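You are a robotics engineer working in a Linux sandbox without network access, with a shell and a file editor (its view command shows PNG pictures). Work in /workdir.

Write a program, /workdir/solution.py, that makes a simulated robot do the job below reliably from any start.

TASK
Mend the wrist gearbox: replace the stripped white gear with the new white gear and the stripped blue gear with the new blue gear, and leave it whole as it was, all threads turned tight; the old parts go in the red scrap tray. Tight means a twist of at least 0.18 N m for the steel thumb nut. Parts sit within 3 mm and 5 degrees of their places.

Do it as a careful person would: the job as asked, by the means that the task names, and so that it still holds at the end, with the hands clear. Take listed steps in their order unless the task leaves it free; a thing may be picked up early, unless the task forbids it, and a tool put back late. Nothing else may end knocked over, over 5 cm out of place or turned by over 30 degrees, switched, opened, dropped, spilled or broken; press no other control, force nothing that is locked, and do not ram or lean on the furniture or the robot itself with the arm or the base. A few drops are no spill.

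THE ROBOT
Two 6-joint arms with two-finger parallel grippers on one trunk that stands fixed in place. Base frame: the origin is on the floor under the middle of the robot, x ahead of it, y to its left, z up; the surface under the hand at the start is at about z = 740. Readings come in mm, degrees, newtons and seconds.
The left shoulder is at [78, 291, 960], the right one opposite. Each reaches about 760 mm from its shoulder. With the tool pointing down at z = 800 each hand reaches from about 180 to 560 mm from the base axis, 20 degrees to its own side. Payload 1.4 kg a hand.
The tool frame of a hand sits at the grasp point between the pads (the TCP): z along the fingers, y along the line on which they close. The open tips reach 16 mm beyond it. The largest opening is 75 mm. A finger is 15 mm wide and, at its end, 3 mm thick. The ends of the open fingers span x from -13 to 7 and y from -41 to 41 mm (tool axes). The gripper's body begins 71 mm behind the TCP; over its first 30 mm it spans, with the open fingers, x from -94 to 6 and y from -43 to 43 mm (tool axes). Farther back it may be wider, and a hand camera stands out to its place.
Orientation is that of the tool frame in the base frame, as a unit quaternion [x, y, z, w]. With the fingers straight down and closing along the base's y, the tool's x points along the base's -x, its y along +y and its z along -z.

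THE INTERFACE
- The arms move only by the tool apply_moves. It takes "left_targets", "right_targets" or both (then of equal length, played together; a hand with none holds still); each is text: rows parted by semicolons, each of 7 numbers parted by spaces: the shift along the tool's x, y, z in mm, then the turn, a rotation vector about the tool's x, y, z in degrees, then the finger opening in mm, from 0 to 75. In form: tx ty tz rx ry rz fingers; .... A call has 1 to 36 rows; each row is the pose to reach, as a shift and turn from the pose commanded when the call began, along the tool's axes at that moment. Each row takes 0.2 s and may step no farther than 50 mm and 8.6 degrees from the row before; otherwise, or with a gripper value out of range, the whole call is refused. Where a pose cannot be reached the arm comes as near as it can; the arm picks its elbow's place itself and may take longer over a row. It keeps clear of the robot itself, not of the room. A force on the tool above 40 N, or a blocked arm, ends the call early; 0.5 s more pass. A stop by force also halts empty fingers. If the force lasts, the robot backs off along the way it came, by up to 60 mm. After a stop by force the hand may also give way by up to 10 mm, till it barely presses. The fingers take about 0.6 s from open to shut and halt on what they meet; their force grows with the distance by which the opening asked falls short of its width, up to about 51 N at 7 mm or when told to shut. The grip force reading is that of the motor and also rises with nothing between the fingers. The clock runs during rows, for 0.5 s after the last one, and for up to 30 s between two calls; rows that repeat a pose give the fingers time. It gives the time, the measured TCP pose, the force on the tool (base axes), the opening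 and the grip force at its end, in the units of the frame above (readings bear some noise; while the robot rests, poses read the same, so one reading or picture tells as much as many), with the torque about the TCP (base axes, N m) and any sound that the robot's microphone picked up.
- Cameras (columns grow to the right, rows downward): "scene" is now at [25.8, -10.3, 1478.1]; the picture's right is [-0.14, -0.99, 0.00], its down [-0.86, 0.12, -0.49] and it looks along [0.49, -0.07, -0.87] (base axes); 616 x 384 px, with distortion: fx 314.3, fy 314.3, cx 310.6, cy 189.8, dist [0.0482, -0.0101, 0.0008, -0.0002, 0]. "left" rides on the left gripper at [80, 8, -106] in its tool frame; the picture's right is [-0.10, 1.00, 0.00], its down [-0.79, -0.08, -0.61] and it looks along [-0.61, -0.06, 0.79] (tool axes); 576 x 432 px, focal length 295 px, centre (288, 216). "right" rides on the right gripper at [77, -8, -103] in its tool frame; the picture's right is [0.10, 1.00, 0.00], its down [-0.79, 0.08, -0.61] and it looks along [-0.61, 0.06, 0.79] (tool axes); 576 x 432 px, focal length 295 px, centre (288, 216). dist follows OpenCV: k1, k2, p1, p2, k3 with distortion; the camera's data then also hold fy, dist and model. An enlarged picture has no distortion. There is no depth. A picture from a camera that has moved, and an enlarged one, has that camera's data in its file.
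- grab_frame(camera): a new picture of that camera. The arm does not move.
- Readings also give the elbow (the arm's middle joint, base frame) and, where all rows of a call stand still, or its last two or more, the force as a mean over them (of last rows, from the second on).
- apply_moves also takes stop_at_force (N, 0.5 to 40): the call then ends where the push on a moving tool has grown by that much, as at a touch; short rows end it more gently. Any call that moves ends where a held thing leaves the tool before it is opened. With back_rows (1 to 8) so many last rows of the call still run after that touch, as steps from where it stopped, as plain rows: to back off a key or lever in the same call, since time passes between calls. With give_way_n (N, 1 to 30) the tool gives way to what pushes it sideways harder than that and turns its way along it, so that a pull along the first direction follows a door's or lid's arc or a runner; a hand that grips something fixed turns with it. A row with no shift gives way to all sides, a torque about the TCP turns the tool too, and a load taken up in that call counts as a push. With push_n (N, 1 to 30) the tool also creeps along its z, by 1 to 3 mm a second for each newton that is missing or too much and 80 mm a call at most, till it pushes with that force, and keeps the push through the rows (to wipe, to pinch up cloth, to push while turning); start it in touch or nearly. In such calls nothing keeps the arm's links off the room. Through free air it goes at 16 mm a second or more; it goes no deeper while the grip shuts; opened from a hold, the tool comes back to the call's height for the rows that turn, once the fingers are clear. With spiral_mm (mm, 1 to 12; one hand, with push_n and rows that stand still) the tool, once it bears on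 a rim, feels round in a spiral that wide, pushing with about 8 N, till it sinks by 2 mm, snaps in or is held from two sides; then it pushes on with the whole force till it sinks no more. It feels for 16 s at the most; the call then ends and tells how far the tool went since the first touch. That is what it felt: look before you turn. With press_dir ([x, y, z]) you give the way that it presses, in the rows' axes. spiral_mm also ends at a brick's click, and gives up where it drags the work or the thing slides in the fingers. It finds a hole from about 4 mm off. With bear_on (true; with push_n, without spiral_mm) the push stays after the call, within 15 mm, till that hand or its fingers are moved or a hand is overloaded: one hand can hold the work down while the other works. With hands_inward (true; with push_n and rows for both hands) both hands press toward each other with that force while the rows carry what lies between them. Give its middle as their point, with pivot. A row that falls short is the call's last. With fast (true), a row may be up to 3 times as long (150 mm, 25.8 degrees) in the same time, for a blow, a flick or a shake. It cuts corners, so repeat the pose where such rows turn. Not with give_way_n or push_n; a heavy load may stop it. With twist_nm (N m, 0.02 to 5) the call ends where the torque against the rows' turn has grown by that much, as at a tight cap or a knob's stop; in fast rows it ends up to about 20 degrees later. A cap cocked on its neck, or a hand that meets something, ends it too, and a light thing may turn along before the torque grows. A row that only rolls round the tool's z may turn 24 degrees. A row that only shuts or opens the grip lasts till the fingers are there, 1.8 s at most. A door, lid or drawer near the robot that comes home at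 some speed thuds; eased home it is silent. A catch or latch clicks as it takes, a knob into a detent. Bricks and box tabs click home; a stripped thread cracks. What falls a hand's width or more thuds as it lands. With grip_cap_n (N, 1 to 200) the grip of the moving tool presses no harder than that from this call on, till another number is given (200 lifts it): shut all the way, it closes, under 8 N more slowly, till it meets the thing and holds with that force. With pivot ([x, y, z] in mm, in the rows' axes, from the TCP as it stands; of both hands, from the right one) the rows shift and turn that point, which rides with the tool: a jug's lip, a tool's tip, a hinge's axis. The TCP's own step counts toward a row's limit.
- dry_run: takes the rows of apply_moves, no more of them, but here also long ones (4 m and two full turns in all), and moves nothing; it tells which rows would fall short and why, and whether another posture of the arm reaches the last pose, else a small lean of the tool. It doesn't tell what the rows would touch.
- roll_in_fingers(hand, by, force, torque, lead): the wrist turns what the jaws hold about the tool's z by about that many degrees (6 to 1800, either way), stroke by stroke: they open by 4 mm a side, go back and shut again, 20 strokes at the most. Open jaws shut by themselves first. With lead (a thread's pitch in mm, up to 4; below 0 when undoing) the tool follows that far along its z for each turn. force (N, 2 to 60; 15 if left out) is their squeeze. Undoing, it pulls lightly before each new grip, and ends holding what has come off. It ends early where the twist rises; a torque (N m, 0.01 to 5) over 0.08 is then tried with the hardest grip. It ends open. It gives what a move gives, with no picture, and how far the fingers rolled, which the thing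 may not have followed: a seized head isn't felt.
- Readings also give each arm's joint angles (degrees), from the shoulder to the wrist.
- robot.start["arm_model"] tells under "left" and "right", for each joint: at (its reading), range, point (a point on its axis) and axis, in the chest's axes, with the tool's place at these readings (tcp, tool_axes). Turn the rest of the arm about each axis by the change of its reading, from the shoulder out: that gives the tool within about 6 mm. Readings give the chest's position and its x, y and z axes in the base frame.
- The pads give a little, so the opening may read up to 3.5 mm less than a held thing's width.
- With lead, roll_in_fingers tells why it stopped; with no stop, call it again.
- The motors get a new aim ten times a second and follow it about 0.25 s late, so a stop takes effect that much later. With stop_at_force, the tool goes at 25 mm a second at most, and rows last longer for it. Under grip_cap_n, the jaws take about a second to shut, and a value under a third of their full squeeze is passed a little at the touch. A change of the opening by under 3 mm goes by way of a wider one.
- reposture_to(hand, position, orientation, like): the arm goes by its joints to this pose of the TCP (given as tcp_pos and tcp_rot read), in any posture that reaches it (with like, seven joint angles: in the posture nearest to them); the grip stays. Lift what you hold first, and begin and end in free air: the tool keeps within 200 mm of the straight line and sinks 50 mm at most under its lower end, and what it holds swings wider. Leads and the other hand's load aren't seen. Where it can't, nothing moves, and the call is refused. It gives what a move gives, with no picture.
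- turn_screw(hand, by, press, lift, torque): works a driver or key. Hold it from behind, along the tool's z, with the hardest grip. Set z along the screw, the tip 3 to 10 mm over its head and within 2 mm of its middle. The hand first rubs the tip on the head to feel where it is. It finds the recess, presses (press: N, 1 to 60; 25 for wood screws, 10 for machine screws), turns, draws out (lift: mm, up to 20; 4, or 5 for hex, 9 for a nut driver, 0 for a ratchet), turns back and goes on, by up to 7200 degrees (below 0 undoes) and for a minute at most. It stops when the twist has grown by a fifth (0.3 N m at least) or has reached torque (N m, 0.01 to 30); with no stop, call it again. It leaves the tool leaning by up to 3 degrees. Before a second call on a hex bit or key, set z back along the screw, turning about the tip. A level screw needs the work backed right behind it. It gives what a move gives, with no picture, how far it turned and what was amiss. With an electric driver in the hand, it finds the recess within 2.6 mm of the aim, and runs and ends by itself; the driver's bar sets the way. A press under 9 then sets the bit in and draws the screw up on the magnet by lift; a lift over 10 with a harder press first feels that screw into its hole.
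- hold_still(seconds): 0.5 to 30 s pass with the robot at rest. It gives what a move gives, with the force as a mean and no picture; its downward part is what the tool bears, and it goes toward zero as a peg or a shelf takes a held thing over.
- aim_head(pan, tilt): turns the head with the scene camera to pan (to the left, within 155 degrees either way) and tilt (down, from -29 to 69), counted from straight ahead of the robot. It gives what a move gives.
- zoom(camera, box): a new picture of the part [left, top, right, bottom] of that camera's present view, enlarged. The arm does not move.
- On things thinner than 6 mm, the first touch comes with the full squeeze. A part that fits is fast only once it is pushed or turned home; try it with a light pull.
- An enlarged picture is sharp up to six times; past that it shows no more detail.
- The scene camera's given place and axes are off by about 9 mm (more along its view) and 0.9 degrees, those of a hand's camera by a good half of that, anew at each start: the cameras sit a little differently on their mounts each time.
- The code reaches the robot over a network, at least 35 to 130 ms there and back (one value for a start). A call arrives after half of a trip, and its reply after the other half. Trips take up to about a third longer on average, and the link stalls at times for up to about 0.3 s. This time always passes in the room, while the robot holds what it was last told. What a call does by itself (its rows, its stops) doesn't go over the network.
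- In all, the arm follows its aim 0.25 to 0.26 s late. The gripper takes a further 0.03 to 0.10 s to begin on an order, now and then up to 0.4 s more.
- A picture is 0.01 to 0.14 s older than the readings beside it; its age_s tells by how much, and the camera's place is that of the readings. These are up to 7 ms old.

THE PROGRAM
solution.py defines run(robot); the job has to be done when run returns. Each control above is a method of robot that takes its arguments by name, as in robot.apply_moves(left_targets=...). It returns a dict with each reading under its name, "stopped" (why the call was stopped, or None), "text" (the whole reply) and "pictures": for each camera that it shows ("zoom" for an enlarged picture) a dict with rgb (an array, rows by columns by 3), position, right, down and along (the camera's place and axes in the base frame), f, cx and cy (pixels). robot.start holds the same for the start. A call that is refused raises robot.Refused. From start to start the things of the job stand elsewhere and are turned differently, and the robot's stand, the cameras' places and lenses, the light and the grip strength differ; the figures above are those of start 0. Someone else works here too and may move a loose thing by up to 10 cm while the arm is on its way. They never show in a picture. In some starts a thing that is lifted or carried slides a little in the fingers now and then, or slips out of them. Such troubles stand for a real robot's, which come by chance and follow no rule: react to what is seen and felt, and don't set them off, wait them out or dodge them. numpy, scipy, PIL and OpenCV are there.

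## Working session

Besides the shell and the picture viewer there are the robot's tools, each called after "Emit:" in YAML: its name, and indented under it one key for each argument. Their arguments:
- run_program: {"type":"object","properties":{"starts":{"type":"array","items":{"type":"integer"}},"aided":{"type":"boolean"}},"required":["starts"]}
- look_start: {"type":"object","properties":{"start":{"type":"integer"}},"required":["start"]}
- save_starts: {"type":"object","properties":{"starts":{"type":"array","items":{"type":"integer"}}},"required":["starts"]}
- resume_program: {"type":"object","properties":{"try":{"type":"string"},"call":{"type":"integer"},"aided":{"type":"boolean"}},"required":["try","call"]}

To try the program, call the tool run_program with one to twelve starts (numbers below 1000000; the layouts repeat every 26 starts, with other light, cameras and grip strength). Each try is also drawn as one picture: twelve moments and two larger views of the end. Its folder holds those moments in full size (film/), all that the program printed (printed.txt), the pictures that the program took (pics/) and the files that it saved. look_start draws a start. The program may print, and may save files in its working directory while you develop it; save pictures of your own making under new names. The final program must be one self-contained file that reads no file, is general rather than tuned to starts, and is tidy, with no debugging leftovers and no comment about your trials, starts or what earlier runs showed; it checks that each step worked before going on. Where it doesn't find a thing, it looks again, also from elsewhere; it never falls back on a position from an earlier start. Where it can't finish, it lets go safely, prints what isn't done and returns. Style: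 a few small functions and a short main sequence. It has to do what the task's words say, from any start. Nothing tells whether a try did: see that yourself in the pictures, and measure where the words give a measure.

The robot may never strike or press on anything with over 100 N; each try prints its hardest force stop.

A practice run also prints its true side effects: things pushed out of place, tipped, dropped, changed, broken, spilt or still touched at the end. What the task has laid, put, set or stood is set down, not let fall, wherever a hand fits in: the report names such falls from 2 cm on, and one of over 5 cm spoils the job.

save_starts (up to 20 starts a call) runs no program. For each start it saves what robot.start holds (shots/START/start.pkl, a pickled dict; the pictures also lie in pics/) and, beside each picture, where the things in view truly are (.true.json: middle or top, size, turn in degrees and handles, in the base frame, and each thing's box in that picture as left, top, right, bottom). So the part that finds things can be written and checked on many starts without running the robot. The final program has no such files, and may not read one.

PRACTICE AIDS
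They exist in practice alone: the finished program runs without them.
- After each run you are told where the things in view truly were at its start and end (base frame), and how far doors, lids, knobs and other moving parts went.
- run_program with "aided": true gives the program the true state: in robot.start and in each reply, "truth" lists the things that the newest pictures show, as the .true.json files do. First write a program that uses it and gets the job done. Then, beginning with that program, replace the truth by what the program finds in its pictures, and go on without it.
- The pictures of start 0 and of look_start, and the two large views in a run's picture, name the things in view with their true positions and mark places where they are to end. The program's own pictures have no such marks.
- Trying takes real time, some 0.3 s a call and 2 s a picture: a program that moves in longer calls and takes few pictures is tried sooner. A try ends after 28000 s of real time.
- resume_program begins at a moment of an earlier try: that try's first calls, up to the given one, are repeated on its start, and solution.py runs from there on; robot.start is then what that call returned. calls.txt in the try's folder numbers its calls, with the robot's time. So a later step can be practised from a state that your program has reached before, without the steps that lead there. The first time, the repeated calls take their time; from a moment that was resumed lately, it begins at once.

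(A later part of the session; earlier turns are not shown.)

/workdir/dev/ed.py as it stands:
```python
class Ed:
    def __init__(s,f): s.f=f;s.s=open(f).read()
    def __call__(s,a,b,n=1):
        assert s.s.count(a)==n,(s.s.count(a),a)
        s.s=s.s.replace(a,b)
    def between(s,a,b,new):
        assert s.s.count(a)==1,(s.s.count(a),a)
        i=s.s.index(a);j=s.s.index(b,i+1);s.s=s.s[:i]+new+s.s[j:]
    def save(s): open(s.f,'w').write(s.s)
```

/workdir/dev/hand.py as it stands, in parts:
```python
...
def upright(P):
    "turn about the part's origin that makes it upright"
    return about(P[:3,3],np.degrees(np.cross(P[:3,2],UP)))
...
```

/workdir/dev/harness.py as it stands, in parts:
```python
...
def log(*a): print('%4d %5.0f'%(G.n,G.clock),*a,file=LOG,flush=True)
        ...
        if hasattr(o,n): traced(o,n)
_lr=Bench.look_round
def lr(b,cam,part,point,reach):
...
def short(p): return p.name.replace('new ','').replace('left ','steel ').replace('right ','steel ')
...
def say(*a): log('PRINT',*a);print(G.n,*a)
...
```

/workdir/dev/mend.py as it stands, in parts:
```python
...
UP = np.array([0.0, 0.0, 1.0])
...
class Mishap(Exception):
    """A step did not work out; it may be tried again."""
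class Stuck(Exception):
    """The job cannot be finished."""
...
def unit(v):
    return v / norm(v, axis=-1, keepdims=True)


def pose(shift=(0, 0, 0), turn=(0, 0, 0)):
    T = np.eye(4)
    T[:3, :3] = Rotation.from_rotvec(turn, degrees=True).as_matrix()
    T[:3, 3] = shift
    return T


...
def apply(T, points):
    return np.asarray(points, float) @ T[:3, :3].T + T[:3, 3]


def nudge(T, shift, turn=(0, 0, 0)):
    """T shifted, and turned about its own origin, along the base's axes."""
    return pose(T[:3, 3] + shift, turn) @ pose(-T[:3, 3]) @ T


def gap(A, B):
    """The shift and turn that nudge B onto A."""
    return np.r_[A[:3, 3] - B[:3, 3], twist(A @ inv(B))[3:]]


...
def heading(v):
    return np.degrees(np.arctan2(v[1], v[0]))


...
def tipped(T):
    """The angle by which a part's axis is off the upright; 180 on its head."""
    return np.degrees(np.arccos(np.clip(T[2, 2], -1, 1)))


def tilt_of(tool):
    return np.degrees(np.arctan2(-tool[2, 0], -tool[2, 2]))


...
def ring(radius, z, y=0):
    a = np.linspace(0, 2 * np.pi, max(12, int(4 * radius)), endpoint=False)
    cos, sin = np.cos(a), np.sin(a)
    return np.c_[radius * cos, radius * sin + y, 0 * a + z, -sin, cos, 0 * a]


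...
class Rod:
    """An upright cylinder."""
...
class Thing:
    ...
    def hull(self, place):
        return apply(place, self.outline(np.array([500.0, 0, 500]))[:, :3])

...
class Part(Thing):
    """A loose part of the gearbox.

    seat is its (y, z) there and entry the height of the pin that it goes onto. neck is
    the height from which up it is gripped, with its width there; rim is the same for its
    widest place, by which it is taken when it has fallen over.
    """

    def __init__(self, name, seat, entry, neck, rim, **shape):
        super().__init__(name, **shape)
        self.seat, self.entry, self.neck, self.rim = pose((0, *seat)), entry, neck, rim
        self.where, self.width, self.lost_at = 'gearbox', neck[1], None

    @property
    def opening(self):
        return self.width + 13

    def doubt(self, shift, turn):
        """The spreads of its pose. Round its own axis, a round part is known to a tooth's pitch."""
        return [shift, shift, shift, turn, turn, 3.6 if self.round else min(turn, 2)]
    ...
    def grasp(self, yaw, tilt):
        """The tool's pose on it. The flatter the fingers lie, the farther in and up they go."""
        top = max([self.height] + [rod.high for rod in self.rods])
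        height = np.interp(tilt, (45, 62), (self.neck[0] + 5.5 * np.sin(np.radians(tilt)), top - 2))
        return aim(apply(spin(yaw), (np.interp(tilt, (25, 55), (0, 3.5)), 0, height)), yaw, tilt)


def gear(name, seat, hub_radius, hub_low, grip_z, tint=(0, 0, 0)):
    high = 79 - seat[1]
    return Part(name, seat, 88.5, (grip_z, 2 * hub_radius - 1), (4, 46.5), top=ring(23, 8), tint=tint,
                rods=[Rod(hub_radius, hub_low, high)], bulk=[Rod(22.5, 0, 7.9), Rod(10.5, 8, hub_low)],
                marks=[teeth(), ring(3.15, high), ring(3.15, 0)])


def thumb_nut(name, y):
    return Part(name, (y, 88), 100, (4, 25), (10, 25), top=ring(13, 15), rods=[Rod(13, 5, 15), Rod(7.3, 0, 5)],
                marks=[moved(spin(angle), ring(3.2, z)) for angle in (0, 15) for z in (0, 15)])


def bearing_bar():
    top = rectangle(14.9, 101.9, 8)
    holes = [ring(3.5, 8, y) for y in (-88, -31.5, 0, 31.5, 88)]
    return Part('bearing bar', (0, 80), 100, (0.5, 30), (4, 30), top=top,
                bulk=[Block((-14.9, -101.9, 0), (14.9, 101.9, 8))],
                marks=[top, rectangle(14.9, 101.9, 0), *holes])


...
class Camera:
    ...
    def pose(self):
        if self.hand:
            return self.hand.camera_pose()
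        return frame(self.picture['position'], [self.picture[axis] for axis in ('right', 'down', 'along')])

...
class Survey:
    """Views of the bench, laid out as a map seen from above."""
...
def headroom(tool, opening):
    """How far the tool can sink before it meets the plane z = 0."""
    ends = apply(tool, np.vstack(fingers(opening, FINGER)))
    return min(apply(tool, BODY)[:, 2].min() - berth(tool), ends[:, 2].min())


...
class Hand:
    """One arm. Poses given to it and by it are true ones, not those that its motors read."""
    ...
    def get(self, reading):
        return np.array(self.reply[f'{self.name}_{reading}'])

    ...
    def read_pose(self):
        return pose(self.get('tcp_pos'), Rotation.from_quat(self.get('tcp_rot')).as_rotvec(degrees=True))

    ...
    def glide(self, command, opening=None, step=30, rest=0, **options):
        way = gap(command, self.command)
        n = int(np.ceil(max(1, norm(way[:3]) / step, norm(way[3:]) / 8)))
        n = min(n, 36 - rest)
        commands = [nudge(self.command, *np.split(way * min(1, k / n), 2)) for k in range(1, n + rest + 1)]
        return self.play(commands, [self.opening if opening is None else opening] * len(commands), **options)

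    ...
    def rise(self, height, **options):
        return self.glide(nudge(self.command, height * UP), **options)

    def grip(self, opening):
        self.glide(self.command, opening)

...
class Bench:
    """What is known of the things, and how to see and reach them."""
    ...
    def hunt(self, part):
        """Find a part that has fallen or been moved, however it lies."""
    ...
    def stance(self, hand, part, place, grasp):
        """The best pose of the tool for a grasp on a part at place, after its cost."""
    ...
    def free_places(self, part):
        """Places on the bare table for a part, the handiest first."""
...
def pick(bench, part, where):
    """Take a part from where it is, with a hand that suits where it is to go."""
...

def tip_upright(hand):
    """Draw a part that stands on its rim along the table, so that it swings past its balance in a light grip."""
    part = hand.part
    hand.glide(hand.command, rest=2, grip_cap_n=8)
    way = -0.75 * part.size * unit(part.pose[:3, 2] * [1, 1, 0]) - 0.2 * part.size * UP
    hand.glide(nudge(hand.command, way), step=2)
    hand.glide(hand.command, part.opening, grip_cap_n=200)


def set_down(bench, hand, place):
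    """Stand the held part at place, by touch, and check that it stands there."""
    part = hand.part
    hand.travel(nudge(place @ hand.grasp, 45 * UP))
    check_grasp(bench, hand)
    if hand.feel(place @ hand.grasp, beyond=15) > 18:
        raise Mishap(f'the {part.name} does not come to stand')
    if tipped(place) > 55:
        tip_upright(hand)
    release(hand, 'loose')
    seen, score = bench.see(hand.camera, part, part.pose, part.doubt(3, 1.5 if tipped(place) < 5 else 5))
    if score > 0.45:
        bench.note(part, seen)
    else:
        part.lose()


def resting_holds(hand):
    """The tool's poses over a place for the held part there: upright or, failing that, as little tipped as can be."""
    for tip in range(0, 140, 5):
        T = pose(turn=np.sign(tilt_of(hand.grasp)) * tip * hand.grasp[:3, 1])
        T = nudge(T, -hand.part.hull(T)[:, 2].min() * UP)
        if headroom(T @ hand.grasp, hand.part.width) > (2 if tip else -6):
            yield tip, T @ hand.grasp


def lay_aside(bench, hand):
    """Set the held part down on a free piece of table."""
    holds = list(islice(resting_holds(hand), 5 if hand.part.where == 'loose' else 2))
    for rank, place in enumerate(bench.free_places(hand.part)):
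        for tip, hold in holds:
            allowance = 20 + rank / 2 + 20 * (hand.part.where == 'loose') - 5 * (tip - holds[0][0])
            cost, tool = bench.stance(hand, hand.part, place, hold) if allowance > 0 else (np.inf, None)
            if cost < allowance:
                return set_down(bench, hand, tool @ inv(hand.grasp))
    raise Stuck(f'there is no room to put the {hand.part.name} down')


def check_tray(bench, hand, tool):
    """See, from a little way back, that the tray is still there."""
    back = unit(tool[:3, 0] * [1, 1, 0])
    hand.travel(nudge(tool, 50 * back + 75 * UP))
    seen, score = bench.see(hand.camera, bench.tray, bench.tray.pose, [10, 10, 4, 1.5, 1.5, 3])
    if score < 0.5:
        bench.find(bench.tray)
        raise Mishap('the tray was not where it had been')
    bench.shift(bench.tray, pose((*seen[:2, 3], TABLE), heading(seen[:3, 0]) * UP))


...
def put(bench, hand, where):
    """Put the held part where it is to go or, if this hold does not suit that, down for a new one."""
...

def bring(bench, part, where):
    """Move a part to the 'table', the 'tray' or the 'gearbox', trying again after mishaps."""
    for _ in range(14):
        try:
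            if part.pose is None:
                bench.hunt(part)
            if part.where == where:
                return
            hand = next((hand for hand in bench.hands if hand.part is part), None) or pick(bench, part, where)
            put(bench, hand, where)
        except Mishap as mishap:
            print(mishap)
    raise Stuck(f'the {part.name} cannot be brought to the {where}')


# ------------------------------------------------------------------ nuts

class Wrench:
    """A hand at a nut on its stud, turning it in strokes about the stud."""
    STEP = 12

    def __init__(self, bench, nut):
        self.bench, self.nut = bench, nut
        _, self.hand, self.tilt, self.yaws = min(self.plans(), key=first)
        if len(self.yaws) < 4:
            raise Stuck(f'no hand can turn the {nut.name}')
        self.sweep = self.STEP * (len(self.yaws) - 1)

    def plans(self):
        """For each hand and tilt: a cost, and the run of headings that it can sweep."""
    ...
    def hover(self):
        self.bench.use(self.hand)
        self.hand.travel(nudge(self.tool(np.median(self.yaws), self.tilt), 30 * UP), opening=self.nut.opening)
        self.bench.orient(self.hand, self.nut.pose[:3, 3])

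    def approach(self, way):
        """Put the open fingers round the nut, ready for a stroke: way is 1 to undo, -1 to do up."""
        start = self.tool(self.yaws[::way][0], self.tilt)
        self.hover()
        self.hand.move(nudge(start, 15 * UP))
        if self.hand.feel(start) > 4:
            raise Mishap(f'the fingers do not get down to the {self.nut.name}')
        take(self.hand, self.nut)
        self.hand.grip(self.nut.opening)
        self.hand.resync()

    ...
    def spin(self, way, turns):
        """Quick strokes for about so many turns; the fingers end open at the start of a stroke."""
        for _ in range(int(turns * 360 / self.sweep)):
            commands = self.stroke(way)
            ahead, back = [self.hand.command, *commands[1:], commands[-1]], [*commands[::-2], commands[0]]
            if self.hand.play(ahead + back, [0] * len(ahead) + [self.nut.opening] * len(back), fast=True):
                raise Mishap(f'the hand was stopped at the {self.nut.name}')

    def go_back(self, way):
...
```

```bash
cd /workdir && sed -n '/==== STEP/,$p' $(ls -d runs/*550 | tail -1)/log.txt | grep -E -B1 'WATCH|PRINT|note|plan' | cut -c1-200 | head -60
```

```text
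 342   583 look_round scene brass gear [386.2  40. ] 8s 0.76 [386.2  39.9 760.1] tip 179 est-true [-0.6  0.2  0.1]
 342   583 note brass gear loose tip 179 [([377.0, 35.0, 750.0], 180)]
 342   583 > pick brass gear gearbox
 342   583 plan left 1s tilt 47 head -66 slope 0.01 needed -131 width 46
--
 356   623   . l app 16 -38 -0 47 -0 0 -0 0 {'stop_at_force': 8} => [382.3  38.9 779.4] o 46.7 F [-2.  2.  1.] Mz 0.02 e78 stopped in row 16 (left hand)
 357   623 WATCH touch est [379.   32.1 764.6] tip 93 [([374.0, 29.0, 763.0], 95)]
 358   624   . l app 3 0 -0 0 -0 -0 -0 0 {'grip_cap_n': 8} => [383.1  39.8 779.9] o 47.4 F [ 2. -1. -1.] Mz 0.0 e78 
 359   624 WATCH {'rest': 2, 'grip_cap_n': 8} est [379.9  33.1 765. ] tip 94 [([374.0, 29.0, 763.0], 96)]
 360   627   . l app 9 -16 0 -8 -0 -0 -0 0  => [392.1  52.1 778.7] o 47.4 F [-2. -0.  2.] Mz 0.07 e75 
 361   627 WATCH {'step': 2} est [388.3  45.6 763.9] tip 93 [([382.0, 40.0, 764.0], 89)]
 362   628   . l app 1 0 -0 0 -0 -0 0 60 {'grip_cap_n': 200} => [393.2  53.6 776.8] o 59.3 F [-3.  0.  2.] Mz 0.06 e75 
 363   628 WATCH {'grip_cap_n': 200} est [389.5  47.3 761.8] tip 94 [([355.0, 9.0, 750.0], 180)]
--
 377   638 look_round scene brass gear [364.2  13.4] 9s 0.78 [364.   13.5 760.1] tip 179 est-true [-0.9 -0.1  0.1]
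 377   638 note brass gear loose tip 179 [([355.0, 9.0, 750.0], 180)]
 377   638 > pick brass gear gearbox
 377   638 plan left 1s tilt 48 head -65 slope 0.01 needed -131 width 46
--
 391   678   . l app 16 -38 0 47 0 0 -0 0 {'stop_at_force': 8} => [381.6  39.5 780.6] o 46.7 F [-2.  0. -1.] Mz 0.0 e79 stopped in row 15 (left hand)
 392   678 WATCH touch est [378.5  32.9 764.9] tip 94 [([374.0, 30.0, 763.0], 95)]
 393   680   . l app 3 0 0 0 0 0 -0 0 {'grip_cap_n': 8} => [383.8  39.8 780.2] o 47.4 F [-2.  1.  0.] Mz 0.02 e79 
 394   680 WATCH {'rest': 2, 'grip_cap_n': 8} est [380.8  33.2 764.4] tip 94 [([376.0, 30.0, 763.0], 96)]
 395   682   . l app 9 -16 -0 -7 -0 0 -0 0  => [391.2  51.3 779.5] o 47.4 F [-4. -0.  3.] Mz 0.05 e76 
 396   682 WATCH {'step': 2} est [387.7  44.8 763.9] tip 93 [([382.0, 39.0, 764.0], 89)]
 397   684   . l app 1 0 0 0 -0 0 -0 60 {'grip_cap_n': 200} => [391.   50.8 780. ] o 59.3 F [0. 0. 1.] Mz -0.02 e76 
 398   684 WATCH {'grip_cap_n': 200} est [387.5  44.3 764.4] tip 93 [([357.0, 10.0, 750.0], 180)]
--
 412   694 look_round scene brass gear [365.6  14.8] 10s 0.78 [365.6  14.7 760.1] tip 179 est-true [-1.3  0.1  0.1]
 412   694 note brass gear loose tip 179 [([357.0, 10.0, 750.0], 180)]
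 412   694 > pick brass gear gearbox
 412   694 plan left 1s tilt 48 head -67 slope 0.01 needed -131 width 46
--
 426   736   . l app 16 -39 -1 48 0 0 -0 0 {'stop_at_force': 8} => [382.9  39.3 778.4] o 46.7 F [ 2. -1. -2.] Mz 0.0 e78 stopped in row 15 (left hand)
 426   736 PRINT STOPPED in step 11 fit the brass gear Stuck('enough')
```

```bash
cd /workdir && grep -h ' note ' runs/*/log.txt | grep -v 'tip [0-5] ' | sed -E 's/^ *[0-9]+ +[0-9]+ note //; s/\[\(\[[^]]*\], /(/' | awk '{print}' | sed -E 's/tip [0-9]+ //' | sort | uniq -c | sort -k2 | head -50
```

```text
      1 bearing bar loose (0)]
     25 brass gear loose (180)]
      1 right thumb nut loose (0), ([282.0, 91.0, 747.0], 180)]
      1 right thumb nut loose (0), ([393.0, -2.0, 753.0], 90)]
      1 right thumb nut loose (0), ([423.0, 1.0, 753.0], 90)]
      3 right thumb nut loose (0), ([663.0, 123.0, 747.0], 180)]
```

```bash
cd /workdir && cat >> dev/exp.py <<'EOF'


def tips(H):
    count=[0];rh=mend.resting_holds
    def holds(hand):
        count[0]+=1
        return (h for h in rh(hand) if count[0]>1 or h[0]>=130)
    mend.resting_holds=holds
    def shot(hand,tag,part):
        r=hand.robot.grab_frame(camera=hand.name)
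        t=[(t['centre'],t['tilt']) for t in r['truth'] if t['name']==H.short(part)]
        H.log('WATCH',tag,'est',apply(part.pose,part.height*UP),'tip %d'%tipped(part.pose),t)
        return t[0][1]
    def g(hand):
        part=hand.part;shot(hand,'touch',part)
        if count[0]==1: return
        way=-unit(part.pose[:3,2]*[1,1,0]);home=hand.command
        for cap,depth,dist in ((2,4,22),(4,5,22),(4,9,22),(8,12,22),(14,18,22)):
            hand.glide(hand.command,rest=2,grip_cap_n=cap)
            hand.glide(nudge(home,-depth*UP),step=2);shot(hand,'down %d %d'%(cap,depth),part)
            hand.glide(nudge(hand.command,dist*way),step=2)
            if shot(hand,'drag',part)<68: break
            hand.glide(hand.command,rest=2,grip_cap_n=200)
            hand.rise(depth+10);hand.glide(nudge(home,10*UP));hand.glide(home,step=3)
        hand.glide(hand.command,part.opening,grip_cap_n=200);shot(hand,'open',part)
        raise Stuck('enough')
    mend.tip_upright=g
EOF
echo '{"rebuild":"034_start550","call":298,"gy":-50,"step":11,"until":12,"lost":"brass gear","exp":"tips"}' > dev/cfg.json
```

```text
(no output)
```

Emit:
resume_program:
  try: "034_start550"
  call: 298
  aided: true

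```text
start 550: the program ran to its end; ended at 741 s after 134 calls; force stops 0; side effects: none; picture: runs/042_start550/film.png
truly, at the start (base frame, mm): white gear middle [345.0, 274.0, 759.0], turned -6.0 degrees; blue gear middle [386.0, -2.0, 755.0], turned 58.0 degrees; brass gear middle [490.0, -82.0, 809.0], turned -90.0 degrees; bearing bar middle [490.0, -50.0, 824.0], turned -90.0 degrees; steel thumb nut middle [490.0, 38.0, 835.0], turned -90.0 degrees; steel thumb nut middle [490.0, -138.0, 835.0], turned -90.0 degrees; stripped white gear middle [490.0, -19.0, 800.0], turned -90.0 degrees; stripped blue gear middle [490.0, -50.0, 804.0], turned -90.0 degrees; red scrap tray top [490.0, -340.0, 744.0], turned -90.0 degrees; red scrap tray middle [490.0, -340.0, 754.0], turned -90.0 degrees
truly, at the end (base frame, mm): white gear middle [490.0, -19.0, 800.0], turned -80.0 degrees; blue gear middle [490.0, -50.0, 804.0], turned 41.0 degrees; brass gear middle [490.0, -82.0, 809.0], turned -144.0 degrees; bearing bar middle [300.0, -186.0, 744.0], turned -91.0 degrees; steel thumb nut middle [359.0, -60.0, 747.0], turned 62.0 degrees; steel thumb nut middle [315.0, -28.0, 747.0], turned 134.0 degrees; stripped white gear middle [489.0, -369.0, 763.0], turned -102.0 degrees; stripped blue gear middle [489.0, -313.0, 759.0], turned -107.0 degrees; red scrap tray top [490.0, -340.0, 744.0], turned -90.0 degrees; leaflet middle [719.0, 0.0, 873.0], turned -99.0 degrees; red scrap tray middle [490.0, -340.0, 754.0], turned -90.0 degrees
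432 done
```

```bash
cd /workdir && sed -n '/==== STEP/,$p' $(ls -d runs/*550 | tail -1)/log.txt | grep -E -B1 'WATCH|PRINT|note|plan' | grep -v '^--' | cut -c1-200 | head -60
```

```text
 342   582 look_round scene brass gear [386.2  40. ] 10s 0.76 [386.2  40.  760.1] tip 179 est-true [-0.6  0.2  0.1]
 342   582 note brass gear loose tip 179 [([377.0, 35.0, 750.0], 180)]
 342   582 > pick brass gear gearbox
 342   582 plan left 1s tilt 48 head -57 slope 0.01 needed -131 width 46
 358   624   . l app 5 -1 0 18 0 -0 -0 0 {'stop_at_force': 17} => [402.8  -2.1 773.6] o 46.7 F [-3.  2.  2.] Mz -0.02 e64 stopped in row 5 (left hand)
 359   624 WATCH touch est [415.2   7.9 760.4] tip 129 [([404.0, 1.0, 756.0], 134)]
 373   635 look_round scene brass gear [427.5   7.1] 11s 0.60 [430.1   3.4 762.4] tip 133 est-true [-1.   0.2 -0.5]
 373   635 note brass gear loose tip 133 [([417.0, 4.0, 756.0], 133)]
 373   635 > pick brass gear gearbox
 373   635 plan left 1s tilt 49 head -54 slope -0.10 needed -84 width 46
 403   690 look_round scene brass gear [424.6  15.9] 14s 0.75 [424.6  15.9 740.2] tip 0 est-true [-0.4  0.7  0.2]
 403   690 note brass gear table tip 0 [([415.0, 10.0, 750.0], 0)]
 403   690 > pick brass gear gearbox
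 403   690 plan right 1s tilt 22 head 25 slope 0.00 needed 22 width 23
 432   740 see right brass gear 0.69 [500.9 -75.4 798.9] lean [0.  0.2] d [ 0.4 -0.3  1.  -0.2  0.5 -0.2] est-true [ 0.3  0.9 -0.1]
 432   740 PRINT done
```

```bash
cd /workdir && sed -n '/==== STEP/,$p' runs/042_start550/log.txt | sed -n '9,78p' | grep -v ' > ' | cut -c1-190
```

```text
 342   582 plan left 1s tilt 48 head -57 slope 0.01 needed -131 width 46
 343   599   . l app 12 -14 -442 64 43 -22 60 70  => [368.7  45.7 901.9] o 69.7 F [-3.  2. -1.] Mz 0.06 e130 
 344   601   . l app 5 68 -0 59 -0 -0 0 70  => [368.5  43.1 810.7] o 69.7 F [-0. -1.  2.] Mz 0.03 e138 
 346   602 see left brass gear 0.69 [388.8  38.1 757.8] lean [-121.8 -130.9] d [ 2.6 -2.  -2.3 -0.1  1.8 -0.6] est-true [ 1.8 -1.8 -2.2]
 347   603   . l app 1 11 1 14 1 1 -1 60  => [370.5  41.4 792.8] o 59.6 F [-2.  0.  2.] Mz 0.03 e136 
 348   605   . l app 8 22 1 20 -0 -0 0 60 {'stop_at_force': 8} => [370.8  42.  764.6] o 59.6 F [-0.  1.  2.] Mz -0.01 e137 
 349   607   . l app 1 0 0 0 -0 -0 -0 0  => [370.9  41.1 764.9] o 46.7 F [ 2. -0. -0.] Mz 0.0 e137 
 350   610   . l app 16 -59 -2 -52 0 -0 -0 0 {'stop_at_force': 20} => [368.3  43.1 839. ] o 46.7 F [-1. -0. -3.] Mz 0.02 e134 
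 350   610 < draw_off brass gear to seat [-113.7  116.7   33.2 -163.4  -71.3    3. ]
 351   612   . l app 3 -47 -2 -42 0 -0 -0 0  => [367.   44.7 901.8] o 46.7 F [ 1. -0. -4.] Mz 0.0 e128 
 352   614   . l app 8 -36 5 43 17 47 40 0  => [402.9  -3.1 902.7] o 46.7 F [-5.  6. -2.] Mz 0.02 e43 
 353   615   . l app 4 -0 1 87 -0 -0 0 0  => [405.5  -2.8 815.7] o 46.7 F [ 0. -0. -0.] Mz 0.02 e60 
 355   616 see left brass gear 0.43 [416.5   1.  807.5] lean [-131.1   -4.7] d [-0.3 -0.2  0.3 -0.1  0.3 -0.2] est-true [1.7 3.4 3. ]
 356   621   . l app 16 0 1 60 -0 0 -0 0 {'stop_at_force': 8} => [404.4  -3.6 774.5] o 46.7 F [ 2. -2. -0.] Mz -0.02 e64 stopped in row 14 (left hand)
 357   622   . l app 5 -0 -0 18 0 0 -0 0 {'stop_at_force': 12} => [403.9  -2.7 774.1] o 46.7 F [-2.  1.  0.] Mz -0.02 e64 stopped in row 3 (left hand)
 358   624   . l app 5 -1 0 18 0 -0 -0 0 {'stop_at_force': 17} => [402.8  -2.1 773.6] o 46.7 F [-3.  2.  2.] Mz -0.02 e64 stopped in row 5 (left hand)
 359   624 WATCH touch est [415.2   7.9 760.4] tip 129 [([404.0, 1.0, 756.0], 134)]
 360   625   . l app 1 -0 -0 0 0 0 0 60  => [403.1  -2.9 772. ] o 59.8 F [ 2. -1.  0.] Mz 0.05 e64 
 361   626   . l app 4 1 -0 -45 0 0 0 60  => [403.3  -3.3 816. ] o 59.8 F [ 0.  0. -1.] Mz 0.02 e59 
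 363   627 see left brass gear 0.17 [424.3   1.7 763.8] lean [-127.1   -6.2] d [10.1 -0.1 -1.7  2.8  3.2  1.7] est-true [-2.   0.5  1.7]
 364   629   . l app 3 1 -1 -88 0 0 0 60  => [403.    0.5 903. ] o 59.8 F [-3.  3. -1.] Mz -0.01 e45 
 365   630   . l rep 1   => [403.1   0.6 902.5] o 59.8 F [-3.  2. -1.] Mz -0.02 e45 
 366   634   . l app 18 425 -259 -39 -23 -17 -113 60  => [223.6 465.9 947.7] o 59.8 F [-1. -1. -1.] Mz 0.02 e127 
 371   635 see scene brass gear 0.21 [495.5 -66.9 794.7] lean [-1.8 -0.9] d [-5.2  8.9 -4.3 -1.8 -0.9  2.6] est-true [ 67.7 -76.3  48.7]
 372   635 look_round scene brass gear [420.6   9.8] 8s 0.61 [430.1   3.3 762.4] tip 133 est-true [-1.   0.1 -0.5]
 373   635 look_round scene brass gear [427.5   7.1] 11s 0.60 [430.1   3.4 762.4] tip 133 est-true [-1.   0.2 -0.5]
 373   635 note brass gear loose tip 133 [([417.0, 4.0, 756.0], 133)]
 373   635 plan left 1s tilt 49 head -54 slope -0.10 needed -84 width 46
 374   652   . l app 13 -46 -485 78 49 -19 59 70  => [410.4  10.5 902.9] o 69.7 F [-2.  1.  0.] Mz -0.01 e116 
 375   653   . l app 4 67 8 55 -0 -0 0 70  => [411.2   8.8 815.7] o 69.7 F [-0. -0.  1.] Mz -0.01 e122 
 377   654 see left brass gear 0.56 [431.6   1.4 760.8] lean [  62.1 -143.7] d [ 1.5 -1.8 -1.5 -0.8  1.8 -0.4] est-true [ 0.3 -1.8 -2. ]
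 378   657   . l app 1 11 2 12 -0 0 -1 60  => [412.5   7.7 799.2] o 59.8 F [ 0. -0.  1.] Mz -0.03 e122 
 379   659   . l app 8 23 3 19 -0 -0 0 60 {'stop_at_force': 8} => [412.9  10.  768.3] o 59.8 F [ 1. -0.  2.] Mz 0.02 e123 
 380   660   . l app 1 0 -0 0 0 -0 0 0  => [413.2   9.7 768.6] o 46.7 F [-2.  1.  2.] Mz 0.04 e123 
 381   664   . l app 16 -58 -8 -48 0 0 0 0 {'stop_at_force': 20} => [409.7  11.5 839.9] o 46.7 F [ 0. -1. -5.] Mz -0.03 e120 
 381   664 < draw_off brass gear to seat [ -72.    79.6   33.3 -127.6   78.3   61.3]
 382   665   . l app 3 -48 -7 -39 0 0 0 0  => [409.5  11.1 904. ] o 46.7 F [ 1.  0. -3.] Mz -0.03 e114 
 383   669   . l app 14 3 -18 13 7 76 75 0  => [398.5  -9.1 895.3] o 46.5 F [-3.  5. -2.] Mz 0.01 e50 
 384   670   . l app 4 -45 1 73 -0 -0 -0 0  => [398.  -10.2 811. ] o 46.5 F [ 0. -0. -0.] Mz -0.01 e59 
 386   671 see left brass gear 0.73 [413.5  -2.  800. ] lean [-38.7  33.3] d [ 1.   0.7 -1.7 -0.7 -0.4 -1.1] est-true [1.4 2.8 3.3]
 387   675   . l app 15 -32 0 49 1 0 -1 0 {'stop_at_force': 8} => [400.2  -5.8 772.5] o 46.5 F [ 1. -3. -0.] Mz -0.03 e58 stopped in row 13 (left hand)
 388   676   . l app 5 -12 2 14 0 -1 -0 0 {'stop_at_force': 12} => [401.2  -3.8 771. ] o 46.5 F [ 1. -4.  1.] Mz -0.03 e56 stopped in row 5 (left hand)
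 389   678   . l app 5 -14 2 11 0 -3 -1 0 {'stop_at_force': 17} => [401.6  -5.3 768.1] o 46.5 F [-4.  3. 10.] Mz 0.04 e55 
 390   679   . l app 1 0 0 0 -0 -0 -0 60  => [399.3  -9.7 756. ] o 59.3 F [ 1. -4.  2.] Mz 0.03 e56 
 391   680   . l app 4 24 -1 -38 -0 -0 -0 60  => [399.9 -11.5 796.5] o 59.6 F [ 1. -2. -0.] Mz -0.02 e56 
 393   682 see left brass gear 0.14 [421.1  13.3 757.5] lean [-26.5  29.5] d [ 3.6  9.7 -0.1  8.3 -2.6 -3.3] est-true [ 0.9  2.3 15.2]
 394   683   . l app 4 54 -3 -86 -0 -0 -0 60  => [401.1  -9.7 898.4] o 59.6 F [ 4. -8.  0.] Mz 0.02 e45 
 395   684   . l rep 1   => [400.8 -10.3 898. ] o 59.6 F [-3.  5. -0.] Mz -0.03 e44 
 396   689   . l app 20 242 -436 97 10 -25 -146 60  => [223.1 464.3 950.2] o 59.6 F [ 0. -1. -1.] Mz 0.03 e127 
 401   690 see scene brass gear 0.22 [495.5 -66.9 794.8] lean [-2.1 -0.9] d [-5.2  8.8 -4.2 -2.1 -0.8  2.5] est-true [ 69.7 -82.3  54.8]
 402   690 look_round scene brass gear [412.8  13.7] 9s 0.75 [424.6  15.9 740.1] tip 0 est-true [-0.4  0.7  0.1]
 403   690 look_round scene brass gear [424.6  15.9] 14s 0.75 [424.6  15.9 740.2] tip 0 est-true [-0.4  0.7  0.2]
 403   690 note brass gear table tip 0 [([415.0, 10.0, 750.0], 0)]
 403   690 plan right 1s tilt 22 head 25 slope 0.00 needed 22 width 23
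 404   711   . r app 13 15 513 56 -15 0 -38 46  => [408.5   7.8 905.5] o 45.5 F [3. 5. 0.] Mz 0.02 e77 
 405   712   . r app 5 35 -2 87 0 0 -0 46  => [408.9   6.3 813.6] o 45.5 F [-1.  0.  1.] Mz -0.01 e89 
```

```bash
cd /workdir && PYTHONPATH=dev python3 - <<'EOF'
from ed import Ed
rep=Ed('dev/mend.py')
rep.between('def tip_upright(hand):','def set_down(','')
rep('''    if tipped(place) > 55:
        tip_upright(hand)
''','')
rep('''    widest place, by which it is taken when it has fallen over.
    """

    def __init__(self, name, seat, entry, neck, rim, **shape):
        super().__init__(name, **shape)
        self.seat, self.entry, self.neck, self.rim = pose((0, *seat)), entry, neck, rim
''','''    widest place, by which it is taken when it has fallen over. Tipped by flank, it stays on its side.
    """

    def __init__(self, name, seat, entry, neck, rim, flank, **shape):
        super().__init__(name, **shape)
        self.seat, self.entry, self.neck, self.rim, self.flank = pose((0, *seat)), entry, neck, rim, flank
''')
rep('''    high = 79 - seat[1]
    return Part(name, seat, 88.5, (grip_z, 2 * hub_radius - 1), (4, 46.5), top=ring(23, 8), tint=tint,
''','''    high = 79 - seat[1]
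    flank = 175 - heading((24 - hub_radius, high - 8))
    return Part(name, seat, 88.5, (grip_z, 2 * hub_radius - 1), (4, 46.5), flank, top=ring(23, 8), tint=tint,
''')
rep('''    return Part(name, (y, 88), 100, (4, 25), (10, 25), top=ring(13, 15), rods=[Rod(13, 5, 15), Rod(7.3, 0, 5)],
''','''    return Part(name, (y, 88), 100, (4, 25), (10, 25), 100, top=ring(13, 15), rods=[Rod(13, 5, 15), Rod(7.3, 0, 5)],
''')
rep("(0.5, 30), (4, 30), top=top,","(0.5, 30), (4, 30), 0, top=top,")
rep.between('def resting_holds(hand):','def check_tray(','''def resting_holds(hand):
    """The tool's poses over a place for the held part there, after the angles by which that is tipped.

    It is upright, or tipped so little that it drops onto its foot, or else on its flank, halfway to upright.
    """
    for tip in (*range(0, 65, 5), hand.part.flank):
        T = pose(turn=np.sign(tilt_of(hand.grasp)) * tip * hand.grasp[:3, 1])
        T = nudge(T, -hand.part.hull(T)[:, 2].min() * UP)
        if headroom(T @ hand.grasp, hand.part.width) > (2 if tip else -6):
            yield tip, T @ hand.grasp


def lay_aside(bench, hand):
    """Set the held part down on a free piece of table. A place where that fails is not tried again."""
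    part = hand.part
    holds = list(islice(resting_holds(hand), 5 if part.where == 'loose' else 2))
    for rank, place in enumerate(bench.free_places(part)):
        for tip, hold in holds:
            allowance = 20 + rank / 2 + 20 * (part.where == 'loose') - 5 * min(15, tip - holds[0][0])
            cost, tool = bench.stance(hand, part, place, hold) if allowance > 0 else (np.inf, None)
            if cost < allowance:
                part.bad_places.append(place)
                set_down(bench, hand, tool @ inv(hand.grasp))
                return part.bad_places.clear()
    raise Stuck(f'there is no room to put the {part.name} down')


''')
rep.save()
EOF
grep -n 'bad_places\|lost_at' dev/mend.py
```

```text
211:        self.where, self.width, self.lost_at = 'gearbox', neck[1], None
222:        self.where, self.pose, self.lost_at = 'loose', None, self.pose[:3, 3]
946:        places.append((np.r_[part.lost_at[:2], TABLE + 15], 90))
1238:                part.bad_places.append(place)
1240:                return part.bad_places.clear()
```

```bash
cd /workdir && PYTHONPATH=dev python3 - <<'EOF'
from ed import Ed
rep=Ed('dev/mend.py')
rep('''                part.bad_places.append(place)
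                set_down(bench, hand, tool @ inv(hand.grasp))
                return part.bad_places.clear()
''','''                try:
                    return set_down(bench, hand, tool @ inv(hand.grasp))
                except Mishap:
                    bench.room = np.minimum(bench.room, norm(Survey.GRID - place[:2, 3], axis=2) + 10)
                    raise
''')
rep.between('def bring(bench, part, where):','# ------------------------------------------------------------------ nuts','''def bring(bench, part, where):
    """Move a part to the 'table', the 'tray' or the 'gearbox'. It is held anew if one hold fails twice."""
    failures = 0
    for _ in range(16):
        try:
            if part.pose is None:
                bench.hunt(part)
            if part.where == where:
                return
            hand = next((hand for hand in bench.hands if hand.part is part), None)
            if hand is None:
                hand, failures = pick(bench, part, where), 0
            put(bench, hand, where if failures < 2 else 'table')
        except Mishap as mishap:
            print(mishap)
            failures += 1
    raise Stuck(f'the {part.name} cannot be brought to the {where}')


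''')
rep('''    STEP = 12

''','''    STEP = 12       # degrees between the poses of a stroke
    OPEN = 50       # the fingers' opening between strokes

''')
rep("30 * UP), opening=self.nut.opening)","30 * UP), opening=self.OPEN)")
rep("self.hand.grip(self.nut.opening)","self.hand.grip(self.OPEN)",3)
rep('''[self.nut.opening] * len(back), fast=True):
                raise Mishap(f'the hand was stopped at the {self.nut.name}')
''','''[self.OPEN] * len(back), fast=True):
                raise Mishap(f'the hand was stopped at the {self.nut.name}')
            if norm(gap(self.hand.read_pose(), commands[0])[:2]) > 11:      # a finger has caught on the nut
                self.approach(way)
''')
rep.save()
rep=Ed('dev/harness.py')
rep('''_lr=Bench.look_round''','''_play=Hand.play
def play(h,commands,*a,**k):
    r=_play(h,commands,*a,**k)
    if k.get('fast'): log('LAG %.1f'%norm(gap(h.read_pose(),commands[-1])[:2]))
    return r
Hand.play=play
_lr=Bench.look_round''')
rep.save()
EOF
cat >> dev/exp.py <<'EOF'


def flanks(H):
    """Turn the brass gear onto its head again and again, and let the program right it."""
    rh=mend.resting_holds
    def over(hand):
        for tip in (180,175,170):
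            T=pose(turn=np.sign(tilt_of(hand.grasp))*tip*hand.grasp[:3,1]);T=nudge(T,-hand.part.hull(T)[:,2].min()*UP)
            yield tip,T@hand.grasp
    def again(bench):
        part=bench.brass
        for k in range(5):
            if part.pose is None: bench.hunt(part)
            H.log('ROUND',k,'tip %d'%tipped(part.pose))
            try:
                if tipped(part.pose)<150:
                    part.flank,keep=95,part.flank
                    mend.resting_holds=lambda hand:[h for h in rh(hand) if h[0]==95]
                    try: put(bench,pick(bench,part,'table'),'table')
                    finally: part.flank=keep;mend.resting_holds=rh
                    if part.pose is None: bench.hunt(part)
                put(bench,pick(bench,part,'table'),'table')
            except Mishap as m: H.say(m)
        if part.pose is None: bench.hunt(part)
    st=H.steps
    H.steps=lambda bench:[('again',again) if k==11 else s for k,s in enumerate(st(bench))]
EOF
echo '{"rebuild":"034_start550","call":298,"gy":-50,"step":11,"until":12,"lost":"brass gear","exp":"flanks"}' > dev/cfg.json; python3 -c "
import sys;sys.path.insert(0,'dev');import mend
print([mend.gear('a',s,r,l,9).flank for s,r,l in (((0,59),12,8),((0,50),6.6,17),((0,41),6.6,17))])"
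```

```text
[np.float64(130.0), np.float64(124.6441749571448), np.float64(115.11373315098243)]
```

Emit:
resume_program:
  try: "034_start550"
  call: 298
  aided: true

```text
start 550: the program ran to its end; ended at 963 s after 228 calls; force stops 0; side effects: none; picture: runs/043_start550/film.png
truly, at the start (base frame, mm): white gear middle [345.0, 274.0, 759.0], turned -6.0 degrees; blue gear middle [386.0, -2.0, 755.0], turned 58.0 degrees; brass gear middle [490.0, -82.0, 809.0], turned -90.0 degrees; bearing bar middle [490.0, -50.0, 824.0], turned -90.0 degrees; steel thumb nut middle [490.0, 38.0, 835.0], turned -90.0 degrees; steel thumb nut middle [490.0, -138.0, 835.0], turned -90.0 degrees; stripped white gear middle [490.0, -19.0, 800.0], turned -90.0 degrees; stripped blue gear middle [490.0, -50.0, 804.0], turned -90.0 degrees; red scrap tray top [490.0, -340.0, 744.0], turned -90.0 degrees; red scrap tray middle [490.0, -340.0, 754.0], turned -90.0 degrees
truly, at the end (base frame, mm): white gear middle [490.0, -19.0, 800.0], turned -80.0 degrees; blue gear middle [490.0, -50.0, 804.0], turned 41.0 degrees; brass gear middle [388.0, -2.0, 750.0], turned 143.0 degrees; bearing bar middle [300.0, -186.0, 744.0], turned -91.0 degrees; steel thumb nut middle [359.0, -60.0, 747.0], turned 62.0 degrees; steel thumb nut middle [315.0, -28.0, 747.0], turned 134.0 degrees; stripped white gear middle [489.0, -369.0, 763.0], turned -102.0 degrees; stripped blue gear middle [489.0, -313.0, 759.0], turned -107.0 degrees; red scrap tray top [490.0, -340.0, 744.0], turned -90.0 degrees; red scrap tray middle [490.0, -340.0, 754.0], turned -90.0 degrees
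512 the brass gear slipped out of the fingers
526 done
```

```bash
cd /workdir && sed -n '/==== STEP/,$p' $(ls -d runs/*550 | tail -1)/log.txt | grep -E 'ROUND|PRINT|note|plan|see left' | grep -v '^--' | cut -c1-180 | head -70
```

```text
 342   585 note brass gear loose tip 179 [([377.0, 35.0, 750.0], 180)]
 342   585 ROUND 0 tip 179
 342   585 plan left 2s tilt 47 head -66 slope 0.01 needed -131 width 46
 346   606 see left brass gear 0.68 [386.9  35.9 758.6] lean [-119.3  134.3] d [  0.7  -4.1  -1.5   0.2   0.2 -12.1] est-true [ 0.1 -3.9 -1.4]
 355   621 see left brass gear 0.49 [417.4   1.4 807.7] lean [-61.4 128.5] d [ 1.1  0.3  1.5 -0.2  0.2  0.1] est-true [-0.3 -0.2  1.2]
 360   629 see left brass gear 0.19 [422.8   6.  755.9] lean [-67.8 111.1] d [ 7.   4.5 -6.8 10.2 -1.3  1.9] est-true [  4.  -15.5   1. ]
 370   637 note brass gear loose tip 179 [([410.0, 25.0, 750.0], 180)]
 370   637 ROUND 1 tip 179
 370   637 plan left 2s tilt 47 head -40 slope -0.00 needed -131 width 46
 374   659 see left brass gear 0.63 [419.9  27.1 759. ] lean [-136.7  116.9] d [ 0.6 -2.9 -1.   0.2 -0.   0.1] est-true [-0.  -2.9 -1. ]
 383   674 see left brass gear 0.48 [414.3  -0.5 809.9] lean [ -29.5 -160.6] d [ 0.6  0.3  0.9 -0.5  0.2 -0. ] est-true [-0.4 -0.1  1.4]
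 388   682 see left brass gear 0.65 [408.9   0.8 763.5] lean [ 48.2 156.4] d [-4.9  0.4  0.7 -4.6 -1.2 -8.6] est-true [-1.7 -1.5  1.5]
 388   682 note brass gear loose tip 134 [([403.0, 4.0, 755.0], 134)]
 388   682 ROUND 2 tip 134
 388   682 plan left 2s tilt 50 head -110 slope 0.03 needed -84 width 46
 394   691 see left brass gear 0.59 [411.4   0.6 761.9] lean [ 45.4 156.8] d [ 2.5 -0.2 -1.6 -0.7 -0.4  0.5] est-true [ 0.8 -1.8 -0.1]
 403   708 see left brass gear 0.74 [416.1  -0.6 809.2] lean [-120.3   41.4] d [-0.1 -0.4 -1.1  0.6 -0.6  0.2] est-true [-1.  -1.3  0.3]
 408   715 see left brass gear 0.07 [409.1   9.4 759. ] lean [105.8 -59.3] d [-4.8  9.  -5.   0.3  3.6  3.9] est-true [ 29.8 -10.9   8.7]
 418   723 note brass gear loose tip 179 [([360.0, 19.0, 750.0], 180)]
 418   723 plan left 1s tilt 48 head -69 slope 0.01 needed -131 width 46
 422   739 see left brass gear 0.66 [370.3  20.1 759.2] lean [-112.4 -140.5] d [ 1.5 -3.5 -0.9  0.1  0.2  0.1] est-true [ 0.4 -3.5 -0.8]
 431   754 see left brass gear 0.57 [416.3  -0.2 808.7] lean [-131.6  -37.9] d [ 0.5  1.  -0.8 -3.8  0.6  0. ] est-true [-0.5 -0.2  0.7]
 436   762 see left brass gear 0.15 [408.7   5.3 762.4] lean [-118.1  -39.3] d [-6.7  5.6 -0.9  8.7 -1.3  5. ] est-true [ 2.5 -2.3  1.1]
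 448   769 note brass gear loose tip 133 [([397.0, 11.0, 756.0], 133)]
 448   769 ROUND 3 tip 133
 448   769 plan left 2s tilt 38 head -147 slope 0.19 needed -95 width 46
 452   812 see left brass gear 0.58 [400.   10.1 762.5] lean [141.9  83.6] d [ 0.7 -2.3  0.1 -0.8  0.2 -0.4] est-true [-0.7 -2.4 -0.4]
 461   826 see left brass gear 0.72 [413.9  -3.7 807.2] lean [-86.  -54.9] d [ 0.  -0.5 -3.6  1.   3.8  0.2] est-true [-1.4 -0.9  0.3]
 466   835 see left brass gear 0.11 [416.9  10.8 760.5] lean [-86.6 -32.8] d [ 1.8 10.5 -3.7  7.   0.9 -2.8] est-true [ -7.9 -30.6  10.8]
 476   842 note brass gear loose tip 179 [([417.0, 46.0, 750.0], 180)]
 476   842 plan left 1s tilt 47 head -28 slope -0.00 needed -131 width 46
 480   860 see left brass gear 0.68 [425.8  49.  758.5] lean [-122.9 -130.8] d [ 0.  -2.9 -1.5  0.5  0.1  0.1] est-true [-1.  -2.1 -1.5]
 489   875 see left brass gear 0.45 [415.5   1.2 807.4] lean [-121.6   50. ] d [ 0.1  0.4  0.5 -0.4 -0.1  0.2] est-true [-0.2  0.6  0.8]
 494   883 see left brass gear 0.23 [421.8   2.8 759.2] lean [-108.3   53.2] d [ 7.1  2.7 -3.7  9.1 -5.2 -5.4] est-true [  3.4 -15.1   4.1]
 504   891 note brass gear loose tip 179 [([411.0, 21.0, 750.0], 180)]
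 504   891 ROUND 4 tip 179
 504   891 plan left 1s tilt 47 head -38 slope 0.00 needed -131 width 46
 508   908 see left brass gear 0.65 [421.2  24.2 758.9] lean [-111.4 -140.9] d [ 1.5 -2.1 -1.2  0.2  0.3  0.2] est-true [ 0.2 -1.8 -1.1]
 512   917 PRINT the brass gear slipped out of the fingers
 526   924 note brass gear loose tip 179 [([388.0, -2.0, 750.0], 180)]
 526   924 PRINT done
```

```bash
cd /workdir && PYTHONPATH=dev python3 - <<'EOF'
from ed import Ed
rep=Ed('dev/mend.py')
rep('''def set_down(bench, hand, place):
''','''def ease_onto_flank(hand):
    """Let a part swing down onto its side in a light grip, lest it tumble on when it is let go."""
    try:
        hand.rise(-5, step=1, grip_cap_n=3)
        hand.grip(hand.part.opening)
    finally:
        hand.glide(hand.command, grip_cap_n=200)


def set_down(bench, hand, place):
''')
rep('''        raise Mishap(f'the {part.name} does not come to stand')
''','''        raise Mishap(f'the {part.name} does not come to stand')
    if tipped(place) > 110:
        ease_onto_flank(hand)
''')
rep.save()
EOF
sed -i 's/for k in range(5):\n            if part.pose/XX/' dev/exp.py
```

```text
(no output)
```

Emit:
resume_program:
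  try: "034_start550"
  call: 298
  aided: true

```text
start 550: the program ran to its end; ended at 1004 s after 259 calls; force stops 0; side effects: none; picture: runs/044_start550/film.png
truly, at the start (base frame, mm): white gear middle [345.0, 274.0, 759.0], turned -6.0 degrees; blue gear middle [386.0, -2.0, 755.0], turned 58.0 degrees; brass gear middle [490.0, -82.0, 809.0], turned -90.0 degrees; bearing bar middle [490.0, -50.0, 824.0], turned -90.0 degrees; steel thumb nut middle [490.0, 38.0, 835.0], turned -90.0 degrees; steel thumb nut middle [490.0, -138.0, 835.0], turned -90.0 degrees; stripped white gear middle [490.0, -19.0, 800.0], turned -90.0 degrees; stripped blue gear middle [490.0, -50.0, 804.0], turned -90.0 degrees; red scrap tray top [490.0, -340.0, 744.0], turned -90.0 degrees; red scrap tray middle [490.0, -340.0, 754.0], turned -90.0 degrees
truly, at the end (base frame, mm): white gear middle [490.0, -19.0, 800.0], turned -80.0 degrees; blue gear middle [490.0, -50.0, 804.0], turned 41.0 degrees; brass gear middle [288.0, 54.0, 750.0], turned -122.0 degrees; bearing bar middle [300.0, -186.0, 744.0], turned -91.0 degrees; steel thumb nut middle [359.0, -60.0, 747.0], turned 62.0 degrees; steel thumb nut middle [315.0, -28.0, 747.0], turned 134.0 degrees; stripped white gear middle [489.0, -369.0, 763.0], turned -102.0 degrees; stripped blue gear middle [489.0, -313.0, 759.0], turned -107.0 degrees; red scrap tray top [490.0, -340.0, 744.0], turned -90.0 degrees; red scrap tray middle [490.0, -340.0, 754.0], turned -90.0 degrees
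547 the brass gear slipped out of the fingers
557 done
```

```bash
cd /workdir && sed -n '/==== STEP/,$p' $(ls -d runs/*550 | tail -1)/log.txt | grep -E 'ROUND|PRINT|note|grip_cap' | grep -v '^--' | cut -c1-180 | head -70
```

```text
 342   586 note brass gear loose tip 179 [([377.0, 35.0, 750.0], 180)]
 342   586 ROUND 0 tip 179
 357   630   . l app 5 -0 0 5 0 -0 -0 0 {'grip_cap_n': 3} => [405.9   0.4 771.1] o 47.6 F [-0. -1.  5.] Mz 0.0 e62 
 359   633   . l app 1 -0 -0 -0 0 -0 -0 60 {'grip_cap_n': 200} => [406.2   0.7 772. ] o 59.6 F [ 2. -0. -0.] Mz 0.04 e62 
 373   644 note brass gear loose tip 133 [([416.0, 4.0, 756.0], 133)]
 373   644 ROUND 1 tip 133
 401   695 note brass gear loose tip 179 [([358.0, 19.0, 750.0], 180)]
 416   737   . l app 5 -0 0 5 -0 -0 -0 0 {'grip_cap_n': 3} => [406.3  -0.1 771.6] o 47.6 F [-4.  4.  4.] Mz -0.01 e62 
 418   739   . l app 1 -0 -0 0 -0 -0 -0 60 {'grip_cap_n': 200} => [406.1  -0.2 772.5] o 59.6 F [-0. -1.  1.] Mz -0.03 e62 
 434   750 note brass gear loose tip 133 [([394.0, 22.0, 756.0], 133)]
 434   750 ROUND 2 tip 133
 462   817 note brass gear loose tip 179 [([432.0, -18.0, 750.0], 180)]
 477   865   . l app 5 -0 0 5 -0 -0 -0 0 {'grip_cap_n': 3} => [405.3   0.6 771. ] o 47.4 F [-3.  3.  3.] Mz -0.01 e62 
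 479   868   . l app 1 0 0 0 -0 -0 -0 60 {'grip_cap_n': 200} => [405.1   1.  771.9] o 59.3 F [ 1. -0.  0.] Mz 0.0 e62 
 483   871 note brass gear loose tip 134 [([403.0, 6.0, 755.0], 134)]
 483   871 ROUND 3 tip 134
 513   912 note brass gear loose tip 179 [([364.0, 17.0, 750.0], 180)]
 528   956   . l app 5 -0 0 5 -0 -0 -0 0 {'grip_cap_n': 3} => [407.3   1.8 771. ] o 47.6 F [ 2. -3.  4.] Mz 0.01 e62 
 530   958   . l app 1 0 0 0 -0 -0 -0 60 {'grip_cap_n': 200} => [407.4   2.1 771.4] o 59.6 F [ 1. -1.  0.] Mz 0.01 e62 
 534   961 note brass gear loose tip 134 [([409.0, 4.0, 755.0], 134)]
 534   961 ROUND 4 tip 134
 547   985 PRINT the brass gear slipped out of the fingers
 557   992 note brass gear table tip 0 [([288.0, 54.0, 750.0], 0)]
 557   992 PRINT done
```

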